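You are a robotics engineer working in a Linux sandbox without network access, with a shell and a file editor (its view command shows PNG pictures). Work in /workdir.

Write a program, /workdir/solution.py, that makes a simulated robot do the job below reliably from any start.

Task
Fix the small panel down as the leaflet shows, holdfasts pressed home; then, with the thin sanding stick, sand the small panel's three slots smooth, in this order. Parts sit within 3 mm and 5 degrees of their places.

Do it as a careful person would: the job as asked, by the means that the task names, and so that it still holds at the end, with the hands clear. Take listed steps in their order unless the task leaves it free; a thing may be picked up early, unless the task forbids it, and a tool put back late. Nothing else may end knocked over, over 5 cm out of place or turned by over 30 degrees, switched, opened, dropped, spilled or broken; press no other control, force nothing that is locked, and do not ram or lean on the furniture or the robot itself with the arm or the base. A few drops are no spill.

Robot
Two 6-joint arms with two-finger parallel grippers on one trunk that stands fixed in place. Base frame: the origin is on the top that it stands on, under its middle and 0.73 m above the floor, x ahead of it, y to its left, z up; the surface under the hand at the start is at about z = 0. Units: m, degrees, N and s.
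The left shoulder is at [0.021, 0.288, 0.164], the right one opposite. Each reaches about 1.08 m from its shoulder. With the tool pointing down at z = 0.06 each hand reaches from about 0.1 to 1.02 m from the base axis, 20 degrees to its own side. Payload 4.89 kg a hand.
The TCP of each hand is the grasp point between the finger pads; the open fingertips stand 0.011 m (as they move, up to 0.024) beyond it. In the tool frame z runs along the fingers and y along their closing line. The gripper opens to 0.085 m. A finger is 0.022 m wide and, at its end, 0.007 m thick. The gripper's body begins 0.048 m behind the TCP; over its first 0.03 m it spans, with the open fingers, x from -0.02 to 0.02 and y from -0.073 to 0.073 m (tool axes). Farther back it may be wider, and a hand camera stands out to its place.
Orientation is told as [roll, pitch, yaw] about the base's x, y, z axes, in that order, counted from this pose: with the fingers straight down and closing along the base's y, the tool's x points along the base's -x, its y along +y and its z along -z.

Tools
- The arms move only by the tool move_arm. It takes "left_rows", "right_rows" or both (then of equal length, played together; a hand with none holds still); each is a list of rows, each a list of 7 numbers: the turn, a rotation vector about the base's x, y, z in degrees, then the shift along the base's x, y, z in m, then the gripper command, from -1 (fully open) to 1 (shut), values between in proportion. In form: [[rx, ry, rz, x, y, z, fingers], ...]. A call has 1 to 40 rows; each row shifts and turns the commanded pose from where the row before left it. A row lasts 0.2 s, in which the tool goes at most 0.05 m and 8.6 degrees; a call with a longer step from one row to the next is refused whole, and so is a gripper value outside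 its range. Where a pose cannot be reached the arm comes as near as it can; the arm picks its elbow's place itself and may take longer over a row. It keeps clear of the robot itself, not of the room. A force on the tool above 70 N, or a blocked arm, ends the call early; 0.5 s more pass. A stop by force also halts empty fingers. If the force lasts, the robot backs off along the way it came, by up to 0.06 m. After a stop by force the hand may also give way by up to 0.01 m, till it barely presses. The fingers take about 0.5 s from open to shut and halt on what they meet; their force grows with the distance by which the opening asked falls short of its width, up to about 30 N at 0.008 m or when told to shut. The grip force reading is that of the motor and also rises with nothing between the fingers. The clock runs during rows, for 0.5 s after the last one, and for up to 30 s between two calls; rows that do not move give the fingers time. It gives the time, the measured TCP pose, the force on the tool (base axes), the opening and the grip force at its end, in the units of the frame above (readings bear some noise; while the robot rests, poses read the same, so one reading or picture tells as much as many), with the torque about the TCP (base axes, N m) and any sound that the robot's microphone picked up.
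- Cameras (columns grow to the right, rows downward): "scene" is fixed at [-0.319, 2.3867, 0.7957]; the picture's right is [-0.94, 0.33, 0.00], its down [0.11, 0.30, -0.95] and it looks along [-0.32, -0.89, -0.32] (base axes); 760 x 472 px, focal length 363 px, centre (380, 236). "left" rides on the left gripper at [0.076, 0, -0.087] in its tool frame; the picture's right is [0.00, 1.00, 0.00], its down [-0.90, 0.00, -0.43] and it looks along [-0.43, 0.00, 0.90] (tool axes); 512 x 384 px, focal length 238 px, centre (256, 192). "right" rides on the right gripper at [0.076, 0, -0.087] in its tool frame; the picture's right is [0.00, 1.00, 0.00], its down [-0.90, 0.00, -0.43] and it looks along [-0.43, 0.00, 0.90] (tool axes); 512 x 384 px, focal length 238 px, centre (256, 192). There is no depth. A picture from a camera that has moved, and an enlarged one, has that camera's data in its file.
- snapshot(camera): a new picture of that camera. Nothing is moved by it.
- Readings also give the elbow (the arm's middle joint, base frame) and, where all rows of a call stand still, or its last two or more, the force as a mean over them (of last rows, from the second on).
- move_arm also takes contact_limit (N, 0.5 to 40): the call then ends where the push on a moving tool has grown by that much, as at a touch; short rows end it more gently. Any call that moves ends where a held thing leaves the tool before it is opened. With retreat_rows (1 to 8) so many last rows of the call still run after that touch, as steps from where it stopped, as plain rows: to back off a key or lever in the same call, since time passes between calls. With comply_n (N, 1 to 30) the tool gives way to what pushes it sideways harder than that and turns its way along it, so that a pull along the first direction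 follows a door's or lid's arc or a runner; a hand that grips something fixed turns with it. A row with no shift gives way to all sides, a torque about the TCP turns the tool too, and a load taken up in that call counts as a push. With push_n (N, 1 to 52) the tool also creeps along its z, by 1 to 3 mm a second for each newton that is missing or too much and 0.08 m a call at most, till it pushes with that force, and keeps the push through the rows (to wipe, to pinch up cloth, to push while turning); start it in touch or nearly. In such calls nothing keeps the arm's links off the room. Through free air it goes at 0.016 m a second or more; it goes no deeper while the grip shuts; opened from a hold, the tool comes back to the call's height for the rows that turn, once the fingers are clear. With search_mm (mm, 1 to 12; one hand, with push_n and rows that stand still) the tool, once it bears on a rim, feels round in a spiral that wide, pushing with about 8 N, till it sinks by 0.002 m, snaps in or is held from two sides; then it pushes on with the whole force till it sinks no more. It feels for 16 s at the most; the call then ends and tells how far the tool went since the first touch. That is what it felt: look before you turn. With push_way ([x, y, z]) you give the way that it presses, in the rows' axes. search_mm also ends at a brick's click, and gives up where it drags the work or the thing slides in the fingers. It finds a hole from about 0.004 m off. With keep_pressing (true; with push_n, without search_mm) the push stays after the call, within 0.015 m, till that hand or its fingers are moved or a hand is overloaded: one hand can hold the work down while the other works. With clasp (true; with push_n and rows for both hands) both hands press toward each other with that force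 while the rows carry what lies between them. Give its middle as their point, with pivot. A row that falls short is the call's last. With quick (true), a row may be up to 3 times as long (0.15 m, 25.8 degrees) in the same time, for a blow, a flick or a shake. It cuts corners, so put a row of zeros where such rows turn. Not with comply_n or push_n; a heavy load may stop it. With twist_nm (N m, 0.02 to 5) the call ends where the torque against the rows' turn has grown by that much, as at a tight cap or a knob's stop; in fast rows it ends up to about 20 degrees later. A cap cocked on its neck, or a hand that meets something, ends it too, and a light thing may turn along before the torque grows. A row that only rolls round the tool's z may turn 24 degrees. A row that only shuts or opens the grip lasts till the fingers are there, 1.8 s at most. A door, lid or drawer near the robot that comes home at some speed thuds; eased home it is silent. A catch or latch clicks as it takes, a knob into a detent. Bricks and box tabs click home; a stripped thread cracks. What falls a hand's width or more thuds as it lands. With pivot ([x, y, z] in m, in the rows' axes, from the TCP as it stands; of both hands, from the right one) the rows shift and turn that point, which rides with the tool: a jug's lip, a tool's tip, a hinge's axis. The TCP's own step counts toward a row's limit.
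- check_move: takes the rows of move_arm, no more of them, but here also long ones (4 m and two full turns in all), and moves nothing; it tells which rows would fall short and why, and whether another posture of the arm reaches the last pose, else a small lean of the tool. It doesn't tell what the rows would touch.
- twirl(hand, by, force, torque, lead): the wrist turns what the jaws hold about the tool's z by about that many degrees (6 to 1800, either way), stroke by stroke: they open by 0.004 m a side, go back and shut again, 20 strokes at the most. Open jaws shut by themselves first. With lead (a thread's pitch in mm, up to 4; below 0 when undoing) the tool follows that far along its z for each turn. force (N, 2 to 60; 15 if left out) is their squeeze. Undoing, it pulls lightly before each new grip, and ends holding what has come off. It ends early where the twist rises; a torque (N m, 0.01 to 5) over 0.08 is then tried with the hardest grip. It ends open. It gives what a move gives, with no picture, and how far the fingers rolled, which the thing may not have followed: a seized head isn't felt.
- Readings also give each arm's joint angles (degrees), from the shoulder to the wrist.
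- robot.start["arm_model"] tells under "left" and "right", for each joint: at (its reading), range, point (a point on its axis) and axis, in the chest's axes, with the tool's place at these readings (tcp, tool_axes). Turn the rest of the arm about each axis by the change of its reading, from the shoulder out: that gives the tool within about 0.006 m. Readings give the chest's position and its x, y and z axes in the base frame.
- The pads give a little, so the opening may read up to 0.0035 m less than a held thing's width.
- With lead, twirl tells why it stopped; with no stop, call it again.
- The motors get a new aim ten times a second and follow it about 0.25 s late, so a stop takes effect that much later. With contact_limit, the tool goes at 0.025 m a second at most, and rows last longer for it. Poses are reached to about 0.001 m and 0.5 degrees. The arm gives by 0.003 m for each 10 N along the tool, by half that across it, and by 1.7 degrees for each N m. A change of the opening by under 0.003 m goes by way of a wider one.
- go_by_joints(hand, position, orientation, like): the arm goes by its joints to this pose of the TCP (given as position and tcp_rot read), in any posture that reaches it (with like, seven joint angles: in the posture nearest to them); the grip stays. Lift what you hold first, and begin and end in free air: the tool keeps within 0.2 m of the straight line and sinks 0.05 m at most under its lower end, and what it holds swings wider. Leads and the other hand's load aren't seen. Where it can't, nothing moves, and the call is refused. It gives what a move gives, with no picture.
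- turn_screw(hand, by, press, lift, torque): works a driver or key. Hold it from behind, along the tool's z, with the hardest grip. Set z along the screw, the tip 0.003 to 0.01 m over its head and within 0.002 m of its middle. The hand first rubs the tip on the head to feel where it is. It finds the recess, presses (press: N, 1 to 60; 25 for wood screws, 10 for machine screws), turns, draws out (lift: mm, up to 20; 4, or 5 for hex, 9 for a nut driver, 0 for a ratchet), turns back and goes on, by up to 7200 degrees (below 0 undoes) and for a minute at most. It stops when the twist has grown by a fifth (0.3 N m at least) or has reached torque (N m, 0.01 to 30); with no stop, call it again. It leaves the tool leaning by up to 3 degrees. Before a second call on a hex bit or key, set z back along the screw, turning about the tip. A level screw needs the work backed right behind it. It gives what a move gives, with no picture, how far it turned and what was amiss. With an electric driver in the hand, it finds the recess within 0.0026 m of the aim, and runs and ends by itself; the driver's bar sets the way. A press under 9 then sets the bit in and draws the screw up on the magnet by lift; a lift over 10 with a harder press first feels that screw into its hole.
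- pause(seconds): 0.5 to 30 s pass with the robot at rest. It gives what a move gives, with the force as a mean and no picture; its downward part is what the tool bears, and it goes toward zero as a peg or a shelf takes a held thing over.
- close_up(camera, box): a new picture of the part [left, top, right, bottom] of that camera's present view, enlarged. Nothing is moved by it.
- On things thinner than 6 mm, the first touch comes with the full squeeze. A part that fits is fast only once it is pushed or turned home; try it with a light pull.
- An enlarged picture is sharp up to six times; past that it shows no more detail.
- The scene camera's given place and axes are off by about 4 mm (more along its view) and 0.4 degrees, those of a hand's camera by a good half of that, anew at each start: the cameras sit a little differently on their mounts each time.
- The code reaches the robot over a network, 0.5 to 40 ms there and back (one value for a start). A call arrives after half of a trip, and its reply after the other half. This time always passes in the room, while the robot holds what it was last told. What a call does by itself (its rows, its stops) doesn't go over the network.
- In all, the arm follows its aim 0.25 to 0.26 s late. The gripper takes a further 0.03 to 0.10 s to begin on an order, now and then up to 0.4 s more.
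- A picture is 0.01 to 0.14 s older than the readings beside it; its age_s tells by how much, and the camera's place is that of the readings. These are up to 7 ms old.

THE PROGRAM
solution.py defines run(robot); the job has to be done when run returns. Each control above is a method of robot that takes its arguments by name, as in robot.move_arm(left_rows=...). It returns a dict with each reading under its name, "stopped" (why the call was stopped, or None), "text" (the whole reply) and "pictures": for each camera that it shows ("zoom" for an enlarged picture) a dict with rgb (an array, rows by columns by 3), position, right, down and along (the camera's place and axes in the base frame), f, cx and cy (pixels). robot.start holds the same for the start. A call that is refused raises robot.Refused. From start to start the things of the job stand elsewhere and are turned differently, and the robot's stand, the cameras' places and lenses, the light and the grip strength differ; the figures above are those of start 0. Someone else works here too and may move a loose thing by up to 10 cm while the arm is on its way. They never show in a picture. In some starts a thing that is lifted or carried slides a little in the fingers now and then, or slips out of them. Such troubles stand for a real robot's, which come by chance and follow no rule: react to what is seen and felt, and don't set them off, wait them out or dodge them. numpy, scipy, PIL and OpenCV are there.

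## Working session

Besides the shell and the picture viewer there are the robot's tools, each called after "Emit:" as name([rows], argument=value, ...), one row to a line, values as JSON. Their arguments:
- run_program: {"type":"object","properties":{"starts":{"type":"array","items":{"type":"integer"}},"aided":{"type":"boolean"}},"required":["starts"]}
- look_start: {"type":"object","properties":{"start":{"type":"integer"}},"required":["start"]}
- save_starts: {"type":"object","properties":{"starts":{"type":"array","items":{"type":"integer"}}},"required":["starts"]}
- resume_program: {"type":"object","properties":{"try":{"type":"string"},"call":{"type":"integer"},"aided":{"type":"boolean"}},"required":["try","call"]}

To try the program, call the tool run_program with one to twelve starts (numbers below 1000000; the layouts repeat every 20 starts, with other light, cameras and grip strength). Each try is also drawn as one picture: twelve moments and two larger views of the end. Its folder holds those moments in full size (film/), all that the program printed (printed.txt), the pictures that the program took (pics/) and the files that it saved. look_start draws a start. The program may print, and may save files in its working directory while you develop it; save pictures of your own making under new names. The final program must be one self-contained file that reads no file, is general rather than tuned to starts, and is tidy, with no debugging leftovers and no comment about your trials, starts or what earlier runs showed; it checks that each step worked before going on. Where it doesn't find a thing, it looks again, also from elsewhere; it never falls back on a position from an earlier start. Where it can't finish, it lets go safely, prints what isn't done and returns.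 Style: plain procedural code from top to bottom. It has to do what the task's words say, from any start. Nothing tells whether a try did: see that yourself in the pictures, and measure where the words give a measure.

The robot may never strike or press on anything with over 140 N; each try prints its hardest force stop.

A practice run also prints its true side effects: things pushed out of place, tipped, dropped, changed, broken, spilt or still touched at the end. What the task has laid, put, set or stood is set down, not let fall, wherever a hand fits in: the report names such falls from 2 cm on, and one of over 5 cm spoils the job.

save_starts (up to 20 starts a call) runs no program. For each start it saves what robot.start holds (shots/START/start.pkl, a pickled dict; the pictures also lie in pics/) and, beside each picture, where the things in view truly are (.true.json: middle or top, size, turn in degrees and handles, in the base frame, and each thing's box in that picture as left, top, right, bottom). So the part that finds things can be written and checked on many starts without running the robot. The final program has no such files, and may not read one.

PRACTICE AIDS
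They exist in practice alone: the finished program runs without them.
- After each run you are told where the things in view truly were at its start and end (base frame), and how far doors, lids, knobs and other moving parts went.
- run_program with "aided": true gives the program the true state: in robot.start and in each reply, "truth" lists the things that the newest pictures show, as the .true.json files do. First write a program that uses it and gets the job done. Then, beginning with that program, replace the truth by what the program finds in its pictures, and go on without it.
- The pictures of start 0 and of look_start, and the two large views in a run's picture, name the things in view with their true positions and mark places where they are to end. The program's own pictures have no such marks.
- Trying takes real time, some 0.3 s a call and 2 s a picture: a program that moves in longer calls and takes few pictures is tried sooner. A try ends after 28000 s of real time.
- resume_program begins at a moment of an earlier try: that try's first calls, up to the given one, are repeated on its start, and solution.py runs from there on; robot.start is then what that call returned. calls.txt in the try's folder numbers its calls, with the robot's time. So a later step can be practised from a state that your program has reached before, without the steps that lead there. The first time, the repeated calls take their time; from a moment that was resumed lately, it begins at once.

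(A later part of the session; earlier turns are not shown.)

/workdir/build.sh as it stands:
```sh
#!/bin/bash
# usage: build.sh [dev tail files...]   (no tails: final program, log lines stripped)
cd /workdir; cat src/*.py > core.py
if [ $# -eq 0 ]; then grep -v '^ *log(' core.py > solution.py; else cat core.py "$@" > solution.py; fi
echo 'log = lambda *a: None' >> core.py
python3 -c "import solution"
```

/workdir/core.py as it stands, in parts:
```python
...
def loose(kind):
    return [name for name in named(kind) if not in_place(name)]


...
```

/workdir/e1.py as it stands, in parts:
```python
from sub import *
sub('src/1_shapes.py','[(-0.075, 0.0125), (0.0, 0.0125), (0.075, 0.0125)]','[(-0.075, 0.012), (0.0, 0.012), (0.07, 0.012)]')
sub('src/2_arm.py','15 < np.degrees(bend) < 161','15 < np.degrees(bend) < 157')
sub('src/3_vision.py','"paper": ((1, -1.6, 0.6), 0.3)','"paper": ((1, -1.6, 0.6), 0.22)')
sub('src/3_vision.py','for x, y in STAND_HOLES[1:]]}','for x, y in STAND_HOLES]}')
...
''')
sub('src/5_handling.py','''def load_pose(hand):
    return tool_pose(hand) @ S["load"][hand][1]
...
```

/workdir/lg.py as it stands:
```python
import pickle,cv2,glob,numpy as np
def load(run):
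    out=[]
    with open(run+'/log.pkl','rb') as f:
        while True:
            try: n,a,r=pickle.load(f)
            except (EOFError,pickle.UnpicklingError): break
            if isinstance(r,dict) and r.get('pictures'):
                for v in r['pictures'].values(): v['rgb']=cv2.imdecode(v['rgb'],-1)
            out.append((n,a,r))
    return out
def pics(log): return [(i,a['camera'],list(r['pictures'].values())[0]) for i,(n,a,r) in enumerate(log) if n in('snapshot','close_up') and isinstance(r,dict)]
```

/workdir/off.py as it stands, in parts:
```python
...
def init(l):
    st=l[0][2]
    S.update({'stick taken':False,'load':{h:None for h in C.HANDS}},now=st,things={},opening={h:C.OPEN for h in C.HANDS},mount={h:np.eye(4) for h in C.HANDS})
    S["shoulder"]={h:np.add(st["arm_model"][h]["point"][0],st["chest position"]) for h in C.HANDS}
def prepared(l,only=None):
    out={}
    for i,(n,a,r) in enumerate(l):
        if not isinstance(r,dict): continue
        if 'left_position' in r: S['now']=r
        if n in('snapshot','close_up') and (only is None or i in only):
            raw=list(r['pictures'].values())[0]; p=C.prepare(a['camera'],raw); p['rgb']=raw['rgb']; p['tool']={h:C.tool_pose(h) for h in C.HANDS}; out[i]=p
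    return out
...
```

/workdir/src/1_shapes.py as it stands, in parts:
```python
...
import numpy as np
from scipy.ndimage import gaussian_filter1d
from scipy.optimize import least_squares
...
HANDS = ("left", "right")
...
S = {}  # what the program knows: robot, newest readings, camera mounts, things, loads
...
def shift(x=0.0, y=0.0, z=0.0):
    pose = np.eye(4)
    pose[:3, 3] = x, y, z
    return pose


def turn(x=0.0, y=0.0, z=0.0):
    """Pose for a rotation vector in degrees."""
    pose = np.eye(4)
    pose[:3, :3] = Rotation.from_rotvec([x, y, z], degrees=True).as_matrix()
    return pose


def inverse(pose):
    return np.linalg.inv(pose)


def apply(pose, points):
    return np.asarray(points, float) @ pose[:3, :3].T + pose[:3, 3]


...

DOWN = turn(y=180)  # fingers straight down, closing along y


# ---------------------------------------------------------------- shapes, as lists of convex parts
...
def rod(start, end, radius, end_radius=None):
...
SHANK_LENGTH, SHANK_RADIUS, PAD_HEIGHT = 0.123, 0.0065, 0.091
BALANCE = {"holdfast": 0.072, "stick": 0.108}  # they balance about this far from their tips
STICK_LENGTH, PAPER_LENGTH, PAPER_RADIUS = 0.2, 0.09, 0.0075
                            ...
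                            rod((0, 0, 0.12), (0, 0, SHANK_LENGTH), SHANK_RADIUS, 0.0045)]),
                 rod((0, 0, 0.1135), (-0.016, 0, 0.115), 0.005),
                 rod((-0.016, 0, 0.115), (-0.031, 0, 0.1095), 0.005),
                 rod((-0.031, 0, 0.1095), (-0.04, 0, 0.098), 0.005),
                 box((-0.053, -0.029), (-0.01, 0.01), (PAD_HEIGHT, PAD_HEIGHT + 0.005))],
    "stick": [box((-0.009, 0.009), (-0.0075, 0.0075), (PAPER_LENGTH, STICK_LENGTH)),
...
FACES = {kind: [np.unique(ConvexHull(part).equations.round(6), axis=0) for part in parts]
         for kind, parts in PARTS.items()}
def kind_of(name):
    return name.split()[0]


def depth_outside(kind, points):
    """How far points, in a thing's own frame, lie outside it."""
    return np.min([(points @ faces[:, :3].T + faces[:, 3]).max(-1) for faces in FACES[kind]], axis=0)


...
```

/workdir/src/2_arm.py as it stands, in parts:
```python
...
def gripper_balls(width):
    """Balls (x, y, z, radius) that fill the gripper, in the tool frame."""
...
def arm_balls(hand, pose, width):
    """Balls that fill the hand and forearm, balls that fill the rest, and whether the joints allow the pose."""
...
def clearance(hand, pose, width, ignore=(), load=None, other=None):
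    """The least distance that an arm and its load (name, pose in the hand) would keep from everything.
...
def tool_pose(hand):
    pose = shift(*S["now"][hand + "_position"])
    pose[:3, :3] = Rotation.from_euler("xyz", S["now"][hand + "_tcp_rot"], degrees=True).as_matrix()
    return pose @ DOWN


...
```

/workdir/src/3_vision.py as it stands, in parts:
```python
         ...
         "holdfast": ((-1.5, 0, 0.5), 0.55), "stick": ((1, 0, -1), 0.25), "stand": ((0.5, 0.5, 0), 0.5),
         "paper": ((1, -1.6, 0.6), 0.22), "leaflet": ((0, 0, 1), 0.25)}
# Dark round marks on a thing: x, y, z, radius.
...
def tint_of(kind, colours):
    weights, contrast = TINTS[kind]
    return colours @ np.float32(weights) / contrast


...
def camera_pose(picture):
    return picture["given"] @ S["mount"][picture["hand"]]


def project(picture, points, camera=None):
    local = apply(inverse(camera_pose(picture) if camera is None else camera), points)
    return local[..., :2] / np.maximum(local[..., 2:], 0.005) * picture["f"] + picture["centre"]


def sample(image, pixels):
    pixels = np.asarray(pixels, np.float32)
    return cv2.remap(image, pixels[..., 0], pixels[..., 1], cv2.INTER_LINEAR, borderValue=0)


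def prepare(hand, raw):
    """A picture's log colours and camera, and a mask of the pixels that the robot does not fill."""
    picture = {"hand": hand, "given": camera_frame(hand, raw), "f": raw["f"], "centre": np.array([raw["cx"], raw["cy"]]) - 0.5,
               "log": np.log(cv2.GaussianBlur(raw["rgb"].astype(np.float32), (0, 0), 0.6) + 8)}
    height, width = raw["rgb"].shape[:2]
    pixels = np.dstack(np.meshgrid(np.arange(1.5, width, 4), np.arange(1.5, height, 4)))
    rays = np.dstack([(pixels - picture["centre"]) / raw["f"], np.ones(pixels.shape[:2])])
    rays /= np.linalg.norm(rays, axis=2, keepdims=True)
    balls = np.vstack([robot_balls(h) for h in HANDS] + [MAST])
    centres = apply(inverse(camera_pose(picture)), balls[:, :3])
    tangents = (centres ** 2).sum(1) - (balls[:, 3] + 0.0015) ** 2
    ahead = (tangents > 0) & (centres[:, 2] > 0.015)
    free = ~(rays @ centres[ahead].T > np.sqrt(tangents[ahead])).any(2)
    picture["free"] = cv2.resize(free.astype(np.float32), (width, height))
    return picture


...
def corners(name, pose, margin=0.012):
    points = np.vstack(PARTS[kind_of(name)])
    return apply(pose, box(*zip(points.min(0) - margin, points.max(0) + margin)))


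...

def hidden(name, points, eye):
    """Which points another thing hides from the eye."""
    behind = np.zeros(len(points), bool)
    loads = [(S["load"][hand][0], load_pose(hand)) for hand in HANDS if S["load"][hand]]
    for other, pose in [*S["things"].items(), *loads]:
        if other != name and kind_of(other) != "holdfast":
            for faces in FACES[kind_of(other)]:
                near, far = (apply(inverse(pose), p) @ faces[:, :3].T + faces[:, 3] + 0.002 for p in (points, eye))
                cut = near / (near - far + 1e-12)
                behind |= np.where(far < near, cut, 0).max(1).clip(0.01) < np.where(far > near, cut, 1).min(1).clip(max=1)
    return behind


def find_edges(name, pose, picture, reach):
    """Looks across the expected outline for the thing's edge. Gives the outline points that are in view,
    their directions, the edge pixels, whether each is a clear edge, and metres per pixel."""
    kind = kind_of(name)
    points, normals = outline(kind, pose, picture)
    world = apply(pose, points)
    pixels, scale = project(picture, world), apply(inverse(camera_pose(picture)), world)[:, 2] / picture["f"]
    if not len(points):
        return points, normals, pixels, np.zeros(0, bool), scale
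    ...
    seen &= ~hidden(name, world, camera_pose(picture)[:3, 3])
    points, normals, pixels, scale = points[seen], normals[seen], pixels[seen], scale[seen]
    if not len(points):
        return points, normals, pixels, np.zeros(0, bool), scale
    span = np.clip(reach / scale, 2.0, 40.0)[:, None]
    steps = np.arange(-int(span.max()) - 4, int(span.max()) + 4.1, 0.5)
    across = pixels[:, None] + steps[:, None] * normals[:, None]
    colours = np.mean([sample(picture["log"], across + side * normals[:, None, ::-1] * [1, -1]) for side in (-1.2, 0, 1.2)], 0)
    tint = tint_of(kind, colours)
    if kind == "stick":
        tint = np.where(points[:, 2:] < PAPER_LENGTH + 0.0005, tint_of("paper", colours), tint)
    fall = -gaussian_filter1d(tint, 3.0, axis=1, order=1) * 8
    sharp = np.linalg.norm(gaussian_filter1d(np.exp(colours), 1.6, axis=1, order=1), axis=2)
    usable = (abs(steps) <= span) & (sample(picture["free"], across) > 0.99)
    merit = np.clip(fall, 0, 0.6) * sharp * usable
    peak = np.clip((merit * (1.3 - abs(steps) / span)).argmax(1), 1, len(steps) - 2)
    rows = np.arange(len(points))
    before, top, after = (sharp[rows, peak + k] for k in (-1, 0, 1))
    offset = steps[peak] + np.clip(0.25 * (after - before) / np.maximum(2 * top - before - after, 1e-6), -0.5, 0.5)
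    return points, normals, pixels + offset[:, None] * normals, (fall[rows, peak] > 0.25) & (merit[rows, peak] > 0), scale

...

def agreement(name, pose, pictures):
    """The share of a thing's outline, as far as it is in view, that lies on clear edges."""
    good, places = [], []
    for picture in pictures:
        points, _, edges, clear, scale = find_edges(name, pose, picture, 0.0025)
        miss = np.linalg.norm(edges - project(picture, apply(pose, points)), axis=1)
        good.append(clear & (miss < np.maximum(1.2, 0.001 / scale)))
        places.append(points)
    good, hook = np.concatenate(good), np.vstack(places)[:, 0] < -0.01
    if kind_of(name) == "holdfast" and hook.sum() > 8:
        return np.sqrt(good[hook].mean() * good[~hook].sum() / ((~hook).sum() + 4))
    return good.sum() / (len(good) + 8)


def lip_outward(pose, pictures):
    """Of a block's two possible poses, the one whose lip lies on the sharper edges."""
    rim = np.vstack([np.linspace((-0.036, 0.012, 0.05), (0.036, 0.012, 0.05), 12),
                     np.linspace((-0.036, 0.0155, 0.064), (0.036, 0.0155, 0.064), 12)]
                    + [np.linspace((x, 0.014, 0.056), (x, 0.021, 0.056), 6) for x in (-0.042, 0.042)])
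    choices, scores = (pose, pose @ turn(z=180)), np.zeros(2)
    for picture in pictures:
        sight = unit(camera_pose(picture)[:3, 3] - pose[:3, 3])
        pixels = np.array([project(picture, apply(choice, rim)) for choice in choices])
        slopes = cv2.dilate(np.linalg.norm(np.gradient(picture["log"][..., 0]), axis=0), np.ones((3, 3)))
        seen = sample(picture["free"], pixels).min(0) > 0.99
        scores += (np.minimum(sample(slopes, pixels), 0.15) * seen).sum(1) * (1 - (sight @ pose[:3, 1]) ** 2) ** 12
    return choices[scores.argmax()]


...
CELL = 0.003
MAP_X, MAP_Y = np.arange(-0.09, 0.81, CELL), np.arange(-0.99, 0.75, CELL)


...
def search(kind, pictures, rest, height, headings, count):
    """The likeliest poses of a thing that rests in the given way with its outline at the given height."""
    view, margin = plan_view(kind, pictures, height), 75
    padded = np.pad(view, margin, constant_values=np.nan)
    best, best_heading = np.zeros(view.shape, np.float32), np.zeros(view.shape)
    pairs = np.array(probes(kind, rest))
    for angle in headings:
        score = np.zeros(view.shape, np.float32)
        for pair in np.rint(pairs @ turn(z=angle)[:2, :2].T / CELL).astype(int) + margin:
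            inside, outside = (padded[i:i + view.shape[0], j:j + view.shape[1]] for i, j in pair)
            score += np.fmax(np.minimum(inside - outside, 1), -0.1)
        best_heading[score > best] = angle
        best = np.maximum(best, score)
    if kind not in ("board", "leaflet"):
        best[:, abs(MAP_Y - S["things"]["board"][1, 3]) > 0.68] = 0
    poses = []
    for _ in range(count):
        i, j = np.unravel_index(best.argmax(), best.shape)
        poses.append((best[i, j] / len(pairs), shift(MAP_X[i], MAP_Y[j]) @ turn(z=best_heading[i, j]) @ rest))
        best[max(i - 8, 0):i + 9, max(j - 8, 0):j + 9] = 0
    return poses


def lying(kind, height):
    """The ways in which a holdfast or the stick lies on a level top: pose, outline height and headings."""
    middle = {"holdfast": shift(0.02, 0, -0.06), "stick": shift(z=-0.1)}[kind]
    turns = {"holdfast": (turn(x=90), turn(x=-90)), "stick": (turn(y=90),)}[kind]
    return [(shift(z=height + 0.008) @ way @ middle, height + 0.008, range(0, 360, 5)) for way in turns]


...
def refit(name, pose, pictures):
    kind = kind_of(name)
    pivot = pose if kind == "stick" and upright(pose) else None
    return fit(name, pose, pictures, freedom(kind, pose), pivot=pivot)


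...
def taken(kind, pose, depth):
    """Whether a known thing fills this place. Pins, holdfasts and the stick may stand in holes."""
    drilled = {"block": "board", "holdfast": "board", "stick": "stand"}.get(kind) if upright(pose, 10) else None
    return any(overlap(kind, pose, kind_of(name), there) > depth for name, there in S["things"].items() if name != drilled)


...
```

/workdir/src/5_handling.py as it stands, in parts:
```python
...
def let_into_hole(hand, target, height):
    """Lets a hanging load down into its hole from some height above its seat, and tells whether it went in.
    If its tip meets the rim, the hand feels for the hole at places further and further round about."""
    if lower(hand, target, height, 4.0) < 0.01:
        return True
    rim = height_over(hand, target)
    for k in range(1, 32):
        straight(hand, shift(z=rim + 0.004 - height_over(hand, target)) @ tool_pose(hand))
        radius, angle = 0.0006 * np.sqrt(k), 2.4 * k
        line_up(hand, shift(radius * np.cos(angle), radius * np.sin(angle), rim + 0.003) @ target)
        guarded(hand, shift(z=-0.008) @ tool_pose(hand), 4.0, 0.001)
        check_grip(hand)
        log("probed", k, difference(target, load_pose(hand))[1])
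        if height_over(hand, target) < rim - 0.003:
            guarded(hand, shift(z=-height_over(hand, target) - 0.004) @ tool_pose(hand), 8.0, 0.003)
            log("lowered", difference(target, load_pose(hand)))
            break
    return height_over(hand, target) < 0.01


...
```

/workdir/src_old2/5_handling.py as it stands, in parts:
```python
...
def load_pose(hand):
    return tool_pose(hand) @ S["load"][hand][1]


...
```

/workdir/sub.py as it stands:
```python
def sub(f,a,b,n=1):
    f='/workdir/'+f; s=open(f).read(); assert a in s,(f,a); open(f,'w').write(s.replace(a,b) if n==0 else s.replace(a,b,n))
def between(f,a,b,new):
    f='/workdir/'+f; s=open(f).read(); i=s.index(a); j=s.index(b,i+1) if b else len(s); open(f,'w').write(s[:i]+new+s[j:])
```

View /workdir/v/a.png

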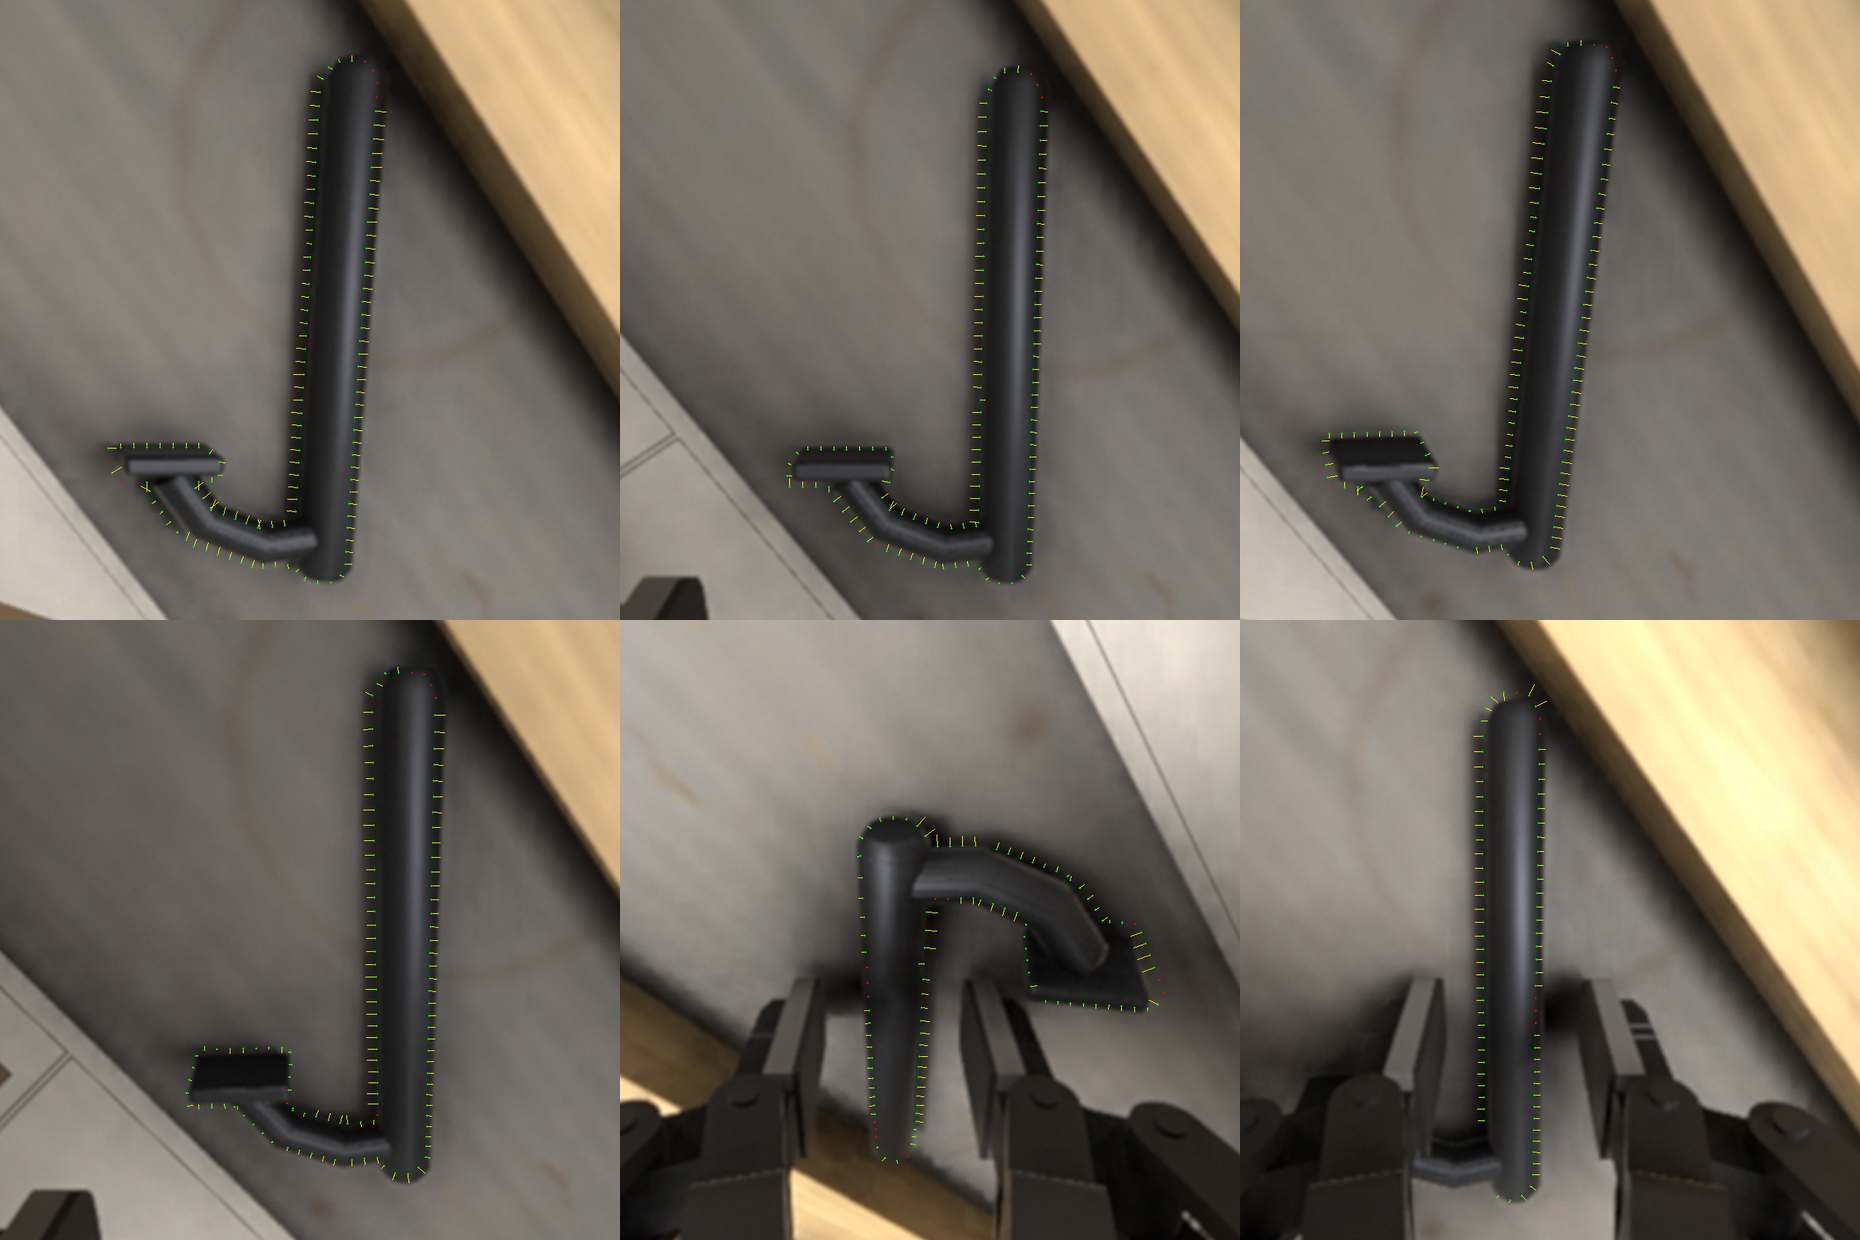

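```bash
cd /workdir && cp -r src src_old3 && cat > e2.py <<'E'
from sub import *
f='src/3_vision.py'
between(f,'def hidden(name, points, eye):','def find_edges','''def first_hit(name, points, eye):
    """The share of the way from the eye to each point at which another thing is met; 1 where none is."""
    shares = np.ones(len(points))
    loads = [(S["load"][hand][0], load_pose(hand)) for hand in HANDS if S["load"][hand]]
    for other, pose in [*S["things"].items(), *loads]:
        if other != name and kind_of(other) != "holdfast":
            for faces in FACES[kind_of(other)]:
                near, far = (apply(inverse(pose), p) @ faces[:, :3].T + faces[:, 3] + 0.002 for p in (eye, points))
                cut = near / (near - far + 1e-12)
                enters, leaves = np.where(far < near, cut, 0).max(1), np.where(far > near, cut, 1).min(1)
                shares = np.where(enters < leaves, np.minimum(shares, enters), shares)
    return shares


def hidden(name, points, eye):
    return first_hit(name, points, eye) < 0.99


''')
sub(f,'''    tint = tint_of(kind, colours)
    if kind == "stick":
        tint = np.where(points[:, 2:] < PAPER_LENGTH + 0.0005, tint_of("paper", colours), tint)
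    fall = -gaussian_filter1d(tint, 3.0, axis=1, order=1) * 8
''','''    outwards = -gaussian_filter1d(colours, 3.0, axis=1, order=1) * 8
    fall = tint_of(kind, outwards)
    if kind == "stick":  # its bare wood is paler than the panel, and stands out from the board only by its shadow
        wood = np.maximum(abs(fall), tint_of("light", outwards))
        fall = np.where(points[:, 2:] < PAPER_LENGTH + 0.0005, tint_of("paper", outwards), wood)
''')
sub(f,'''"paper": ((1, -1.6, 0.6), 0.22), "leaflet"''','''"paper": ((1, -1.6, 0.6), 0.22), "light": ((0.5, 0.5, 0), 0.7), "leaflet"''')
between(f,'def agreement(','def lip_outward','''def agreement(name, pose, pictures):
    """The share of a thing's outline, as far as it is in view, that lies on clear edges.
    A holdfast's hook counts as much as its shank, and the stick's paper as much as its handle."""
    kind, good, places = kind_of(name), [], []
    shadow = 0.0015 * (kind == "holdfast")  # it looks wider where it lies in its own shadow
    for picture in pictures:
        points, normals, edges, clear, scale = find_edges(name, pose, picture, 0.0025 + shadow)
        miss = ((edges - project(picture, apply(pose, points))) * normals).sum(1) * scale
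        good.append(clear & (abs(miss - shadow / 2) < np.maximum(1.2 * scale, 0.001) + shadow / 2))
        places.append(points)
    good, places = np.concatenate(good), np.vstack(places)
    telling = places[:, 0] < -0.01 if kind == "holdfast" else places[:, 2] < PAPER_LENGTH
    if kind in BALANCE and min(telling.sum(), (~telling).sum()) > 8:
        return np.sqrt(good[telling].mean() * good[~telling].sum() / ((~telling).sum() + 4))
    return good.sum() / (len(good) + 8)


''')
sub(f,'''def lying(kind, height):''','''def streak_volume(tint, pictures):
    """For a stack of level planes: how well the pictures agree that a thin streak of this tint passes through each place."""
    total, count = np.zeros((2, len(MAP_X), len(MAP_Y), len(MAP_Z)), np.float32)
    floor = np.dstack(np.meshgrid(MAP_X, MAP_Y, 0, indexing="ij"))
    for picture in pictures:
        camera, size = camera_pose(picture), picture["free"].shape[::-1]
        streaks = np.minimum(cv2.morphologyEx(tint_of(tint, picture["log"]), cv2.MORPH_TOPHAT, np.ones((15, 15))), 1)
        rays = pixel_rays(picture)
        depth = first_hit("", apply(camera, rays.reshape(-1, 3)), camera[:3, 3]).reshape(rays.shape[:2])
        depth = cv2.resize(depth.astype(np.float32), size) * (picture["free"] > 0.99)
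        local = apply(inverse(camera), floor).astype(np.float32)
        for level, height in enumerate(MAP_Z):
            places = local + np.float32(height * camera[2, :3])
            pixels = places[..., :2] * (picture["f"] / np.maximum(places[..., 2:], 0.05)) + np.float32(picture["centre"])
            seen = sample(depth, pixels) > np.maximum(places[..., 2], 0.05)
            total[..., level] += seen * sample(streaks, pixels)
            count[..., level] += seen
    return total / (count + 1.5) * on_our_bench()[:, None]


def search_space(kind, pictures, count):
    """The likeliest poses of a holdfast or the stick that may lie or lean in any way. First the shank or
    the paper is sought as a straight streak, then which end is which and where the hook points."""
    tint, length = {"holdfast": ("holdfast", SHANK_LENGTH), "stick": ("paper", PAPER_LENGTH)}[kind]
    volume = streak_volume(tint, pictures)
    corner, cell = np.array([MAP_X[0], MAP_Y[0], MAP_Z[0]]), np.array([CELL, CELL, MAP_Z[1] - MAP_Z[0]])

    def strength(points):
        return map_coordinates(volume, np.moveaxis((points - corner) / cell, -1, 0), order=1, mode="nearest") - (points[..., 2] < 0)

    peaks = np.argwhere((volume == maximum_filter(volume, 5)) & (volume > 0.1))
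    peaks = peaks[np.argsort(-volume[tuple(peaks.T)])[:250]] * cell + corner
    rises, bearings = np.linspace(0, 1, 900), np.arange(900) * GOLDEN_ANGLE
    ways = np.column_stack([np.sqrt(1 - rises ** 2) * np.cos(bearings), np.sqrt(1 - rises ** 2) * np.sin(bearings), rises])
    steps, streaks = np.linspace(-length, length, 41), []
    for peak in peaks:
        scores = uniform_filter1d(strength(peak + steps[:, None, None] * ways), 21, axis=0)[10:31]
        step, way = np.unravel_index(scores.argmax(), scores.shape)
        streaks.append((scores.max(), peak + steps[step + 10] * ways[way], ways[way]))
    poses, tried = [], []
    for _, middle, way in sorted(streaks, key=lambda streak: -streak[0]):
        if len(poses) < count and all(np.linalg.norm(middle - there) > 0.02 or abs(way @ along) < 0.96 for there, along in tried):
            tried.append((middle, way))
            for along in (way, -way):
                pose = shift(*middle - along * length / 2) @ turn(z=np.degrees(np.arctan2(along[1], along[0]))) @ turn(y=np.degrees(np.arccos(along[2])))
                rolls = [pose @ turn(z=angle) for angle in (range(0, 360, 10) if kind == "holdfast" else [90])]
                pose = max(rolls, key=lambda rolled: strength(apply(rolled, HOOK)).sum())
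                poses += [] if taken(kind, pose, 0.015) else [pose]
    return poses


def lying(kind, height):''')
sub(f,'floor = np.dstack(np.meshgrid(MAP_X, MAP_Y, 0, indexing="ij"))','floor = np.dstack([*np.meshgrid(MAP_X, MAP_Y, indexing="ij"), np.zeros(total.shape[:2])])')
sub(f,'''MAP_X, MAP_Y = np.arange(-0.09, 0.81, CELL), np.arange(-0.99, 0.75, CELL)
''','''MAP_X, MAP_Y, MAP_Z = np.arange(-0.09, 0.81, CELL), np.arange(-0.99, 0.75, CELL), np.arange(0.007, 0.17, 0.006)


def on_our_bench():
    return abs(MAP_Y - S["things"]["board"][1, 3]) < 0.68
''')
sub(f,'''best[:, abs(MAP_Y - S["things"]["board"][1, 3]) > 0.68] = 0''','best *= on_our_bench()')
sub(f,'''def prepare(hand, raw):''','''def pixel_rays(picture):
    """Rays of unit depth through every fourth pixel, in the camera's frame."""
    height, width = picture["log"].shape[:2]
    pixels = np.dstack(np.meshgrid(np.arange(1.5, width, 4), np.arange(1.5, height, 4)))
    return np.dstack([(pixels - picture["centre"]) / picture["f"], np.ones(pixels.shape[:2])])


def prepare(hand, raw):''')
sub(f,'''    height, width = raw["rgb"].shape[:2]
    pixels = np.dstack(np.meshgrid(np.arange(1.5, width, 4), np.arange(1.5, height, 4)))
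    rays = np.dstack([(pixels - picture["centre"]) / raw["f"], np.ones(pixels.shape[:2])])
''','''    rays = pixel_rays(picture)
''')
sub(f,'cv2.resize(free.astype(np.float32), (width, height))','cv2.resize(free.astype(np.float32), raw["rgb"].shape[1::-1])')
sub('src/1_shapes.py','from scipy.ndimage import gaussian_filter1d','from scipy.ndimage import gaussian_filter1d, map_coordinates, maximum_filter, uniform_filter1d')
sub('src/1_shapes.py','''BALANCE = {''','''HOOK = np.array([(0, 0, 0.1135), (-0.016, 0, 0.115), (-0.031, 0, 0.1095), (-0.04, 0, 0.098)])
BALANCE = {''')
sub('src/1_shapes.py','''                 rod((0, 0, 0.1135), (-0.016, 0, 0.115), 0.005),
                 rod((-0.016, 0, 0.115), (-0.031, 0, 0.1095), 0.005),
                 rod((-0.031, 0, 0.1095), (-0.04, 0, 0.098), 0.005),
''','''                 *[rod(start, end, 0.005) for start, end in zip(HOOK, HOOK[1:])],
''')
sub('src/1_shapes.py','''DOWN = turn(y=180)  # fingers straight down, closing along y
''','''DOWN = turn(y=180)  # fingers straight down, closing along y
GOLDEN_ANGLE = np.pi * (3 - np.sqrt(5))  # in radians; steps of it spread points evenly round a centre
''')
sub('src/5_handling.py','0.0006 * np.sqrt(k), 2.4 * k','0.0006 * np.sqrt(k), GOLDEN_ANGLE * k')
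E
python3 e2.py && ./build.sh dev/keep.py dev/rec.py && cat > sv.py <<'E'
from off import *
def surveys(run):
    """every survey of a run: (index of last picture, picture indices of rounds, truth)"""
    l=load(run); init(l); out=[]; cur=[]
    for i,(n,a,r) in enumerate(l):
        if 'left_position' in r if isinstance(r,dict) else False: S['now']=r
        if n=='snapshot' and abs(r['pictures'][a['camera']]['position'][2]-0.5)<0.02 and not any(r['S']['load'].values()):
            if cur and (i-cur[-1]>8 or len(cur)==14): out.append(cur); cur=[]
            cur.append(i)
    out.append(cur)
    return l,[c for c in out if len(c)>=7]
def truth_at(l,idx):
    T={}
    for i in idx:
        for o in l[i][2].get('truth',[]): T[(o['name'],tuple(o['centre']))]=o
    return list(T.values())
def state_after(l,i):
    for n,a,r in l[i+1:]:
        if isinstance(r,dict) and 'S' in r and r['S'].get('calibrated'): return pickle.loads(pickle.dumps(r['S']))
    return pickle.loads(pickle.dumps(l[i][2]['S']))
def err(kind,pose,T):
    c=C.corners(kind,pose).mean(0); O=[o for o in T if kind in o['name']]
    return min(np.linalg.norm(c-o['centre']) for o in O)*1000 if O else -1
E
cat > t14.py <<'E'
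from sv import *
import sys
for a in sys.argv[1:]:
    run,kind,*which=a.split(':'); l,sv=surveys('runs/'+run)
    for k,idx in enumerate(sv):
        if which and str(k) not in which: continue
        st=state_after(l,idx[-1]); S.update(st); P=list(prepared(l[:idx[-1]+1],set(idx[:7])).values()); T=truth_at(l,idx)
        S['load']={h:None for h in C.HANDS}
        for n in C.loose(kind): del S['things'][n]
        t=time.time(); G=C.search_space(kind,P,10); t1=time.time()-t
        R=[C.refit(kind,g,P) for g in G]
        print(run,k,idx[0],'%.0f+%.0fs'%(t1,time.time()-t-t1),' '.join('%d>%d:%d%s'%(err(kind,g,T),err(kind,p,T),s*100,'T'*C.taken(kind,p,0.004)) for g,(p,s) in zip(G,R)),flush=True)
E
python3 t14.py 018_start8:stick:2 018_start3:holdfast:0:1:2 018_start9:holdfast 018_start11:holdfast:0:1 017_start4:stick:1
```

```text
018_start8 2 472 11+2s 7>1:91 103>99:25 461>466:32T 442>442:21T 368>367:57T
018_start3 0 9 4+3s 33>31:54 7>3:91 14>18:62 5>2:95 692>706:56T 690>681:53 678>709:70 674>688:70 682>695:68T 684>683:60T
018_start3 1 164 4+2s 5>2:97 36>36:53 15>18:62 5>2:95 201>196:61 201>200:57 41>40:31 41>38:49 411>417:53T 414>413:70T
018_start3 2 233 5+3s 14>19:61 5>2:93 24>28:64 2>1:91 213>217:55T 200>210:58T 216>213:38T 212>215:68 207>208:33T 216>217:58T
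018_start9 0 9 5+3s 29>31:57 3>0:96 43>40:66 4>2:94 773>769:55 755>753:56T 749>758:41T 738>727:51T 743>749:0T 740>742:62T
018_start9 1 79 6+3s 30>31:57 3>0:96 42>40:56 2>3:94 734>743:63T 737>728:50T 782>799:47T 785>777:55T 761>760:59 764>769:62
018_start9 2 159 5+2s 29>31:57 4>1:96 42>41:59 4>2:95 746>757:48T 733>727:49T 761>760:57 764>769:61T 782>798:51T 791>785:49
018_start9 3 267 5+3s 440>444:11 440>440:17 32>34:60 4>1:94 155>164:57 154>153:61 190>188:57 190>194:57 26>26:61 7>2:95
018_start9 4 302 5+2s 440>444:11 440>441:15 31>34:61 5>1:94 193>188:56 193>193:58 157>156:66 157>167:58 26>26:61 7>1:94
018_start9 5 352 7+4s 437>440:39 437>439:16 32>34:63 4>1:96 549>547:20 549>550:22 190>187:63 189>196:61 161>165:63 161>169:60
018_start9 6 421 6+3s 41>38:62 3>1:94 428>419:7 428>420:14 41>40:67 3>2:94 170>172:57 170>172:56 151>150:60 151>144:66
018_start11 0 9 8+3s 7>3:93 37>38:83 2>0:89 43>45:51 421>432:54T 415>403:47 403>418:63T 406>399:56 423>426:31T 421>422:64T
018_start11 1 250 8+4s 7>2:93 37>37:82 15>0:93T 27>26:64T 187>191:45T 177>178:69T 86>89:46 61>53:60 130>134:57T 125>129:64TTraceback (most recent call last):
  File "/workdir/t14.py", line 4, in <module>
    run,kind,*which=a.split(':'); l,sv=surveys('runs/'+run)
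                                       ~~~~~~~^^^^^^^^^^^^^
  File "/workdir/sv.py", line 7, in surveys
    if n=='snapshot' and abs(r['pictures'][a['camera']]['position'][2]-0.5)<0.02 and not any(r['S']['load'].values()):
                                                                                             ~^^^^^
KeyError: 'S'
```

```bash
cd /workdir && cat > t15.py <<'E'
from sv import *
def own(kind,pose,tool,op):
    b=C.gripper_balls(op); d=C.depth_outside(kind,C.apply(C.inverse(pose)@tool,b[:,:3]))-b[:,3]
    return d.min(),b[d.argmin()],C.apply(C.inverse(pose)@tool,b[d.argmin(),:3])
l=load('runs/018_start12'); init(l)
for i in (123,273,314,421,462,503,545):
    j=i
    while l[j][0] not in('snapshot','close_up'): j-=1
    at(l,j); S['now']=l[i][2] if 'left_position' in l[i][2] else S['now']
    n='holdfast 2'; t=C.tool_pose('right'); p=S['things'].get(n)
    if p is None: continue
    o,inn,ok=C.arm_balls('right',t,0.034)
    print(i,own('holdfast',p,t,0.034),'lowest %.3f'%(o[:,2]-o[:,3]).min(),'clear %.3f'%C.clearance('right',t,0.034,[n]),l[i][2].get('right_wrist_torque'))
E
python3 t15.py; grep -h "in hand holdfast" -B8 runs/018_start6/dev.txt | grep " F " | head -8 | cut -c1-100; python3 - <<'E'
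import sys; sys.path.insert(0,'/workdir')
from lg import *
import re
for s in (6,7,10):
    l=load(f'/workdir/runs/018_start{s}'); F={}
    for n,a,r in l:
        if n=='move_arm' and isinstance(r,dict):
            for h in('left','right'):
                if h+'_mean force' in r and not r['stopped'] and 'push_n' not in a and r[h+'_position'][2]>0.055: F.setdefault(round(r[h+'_grip_width'],3),[]).append(r[h+'_mean force'][2])
    print({k:(round(float(np.median(v)),2),len(v)) for k,v in sorted(F.items()) if len(v)>3})
E
```

```text
123 (np.float64(-0.000726876450759687), array([ 0.    , -0.024 ,  0.0113,  0.007 ]), array([-0.0274,  0.0163,  0.0974])) lowest 0.013 clear 0.030 [0.01, -0.01, -0.02]
273 (np.float64(-0.0006763299975404129), array([-0.007 , -0.021 ,  0.0133,  0.004 ]), array([-0.026 ,  0.0133,  0.0963])) lowest 0.015 clear 0.038 [0.01, -0.03, 0.0]
314 (np.float64(-0.0008674715311865772), array([0.007 , 0.021 , 0.0133, 0.004 ]), array([-0.0265,  0.0131,  0.0975])) lowest 0.016 clear 0.034 [0.02, -0.01, 0.02]
421 (np.float64(0.0006164296629024577), array([ 0.    , -0.024 ,  0.0113,  0.007 ]), array([-0.0276,  0.0176,  0.0958])) lowest 0.015 clear 0.014 [0.0, 0.02, 0.01]
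462 (np.float64(-0.0007786607069130485), array([ 0.    , -0.024 ,  0.0113,  0.007 ]), array([-0.0284,  0.0162,  0.0986])) lowest 0.013 clear 0.034 [0.04, 0.01, 0.0]
503 (np.float64(-0.0003466914038775656), array([0.    , 0.024 , 0.0113, 0.007 ]), array([-0.0238,  0.0167,  0.0897])) lowest 0.013 clear 0.027 [0.01, -0.04, 0.03]
545 (np.float64(0.0002576692758627444), array([-0.007 , -0.021 ,  0.0013,  0.004 ]), array([-0.0247,  0.0136,  0.0893])) lowest 0.004 clear -1.000 [0.01, -0.04, 0.01]
[163]     right 4 {} [ 0.6505 -0.2019  0.0251] F [-0.9 -0.3  2.9] w 0.0138 
[164]     right 5 {} [ 0.652  -0.2021  0.0588] F [-0.3 -0.4 -1.6] w 0.0138 
[166]     right 29 {} [0.3426 0.2905 0.1634] F [-0.1  0.2 -2.2] w 0.0138 
[168]     left 24 {} [0.3555 0.4062 0.2409] F [ 0.1 -0.3 -0.2] w 0.0852 
[177]     left 3 {} [0.3539 0.3357 0.1826] F [0.1 0.1 0.5] w 0.0361 
[178]     left 3 {} [0.3528 0.3361 0.1833] F [ 0.1 -0.1 -0.1] w 0.0361 
[179]     left 3 {} [0.3535 0.3371 0.183 ] F [ 0.1 -0.4 -0.3] w 0.0361 
[180]     left 3 {} [0.3535 0.3361 0.1827] F [-0.5 -0.5  0.9] w 0.0361 
{0.0: (-0.01, 12), 0.013: (-1.89, 9), 0.014: (-1.87, 48), 0.015: (-0.3, 44), 0.034: (0.01, 5), 0.035: (0.09, 5), 0.036: (0.03, 29), 0.037: (0.08, 10), 0.044: (-4.65, 5), 0.05: (-0.15, 4), 0.055: (0.05, 5), 0.056: (-3.0, 12), 0.074: (-0.03, 9), 0.075: (0.07, 5), 0.085: (0.02, 271)}
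{0.0: (0.04, 10), 0.014: (-1.9, 57), 0.015: (-0.31, 42), 0.034: (-0.05, 15), 0.036: (-0.04, 36), 0.044: (-4.49, 5), 0.05: (-0.04, 4), 0.055: (0.04, 5), 0.056: (-2.96, 12), 0.074: (0.06, 9), 0.085: (-0.01, 272)}
{0.0: (-0.1, 12), 0.014: (-1.87, 59), 0.015: (-0.29, 39), 0.034: (-0.03, 10), 0.036: (0.09, 41), 0.044: (-4.44, 5), 0.05: (-0.01, 4), 0.054: (-0.08, 6), 0.056: (-2.89, 10), 0.074: (0.03, 20), 0.085: (0.0, 247), 0.086: (0.04, 43)}
```

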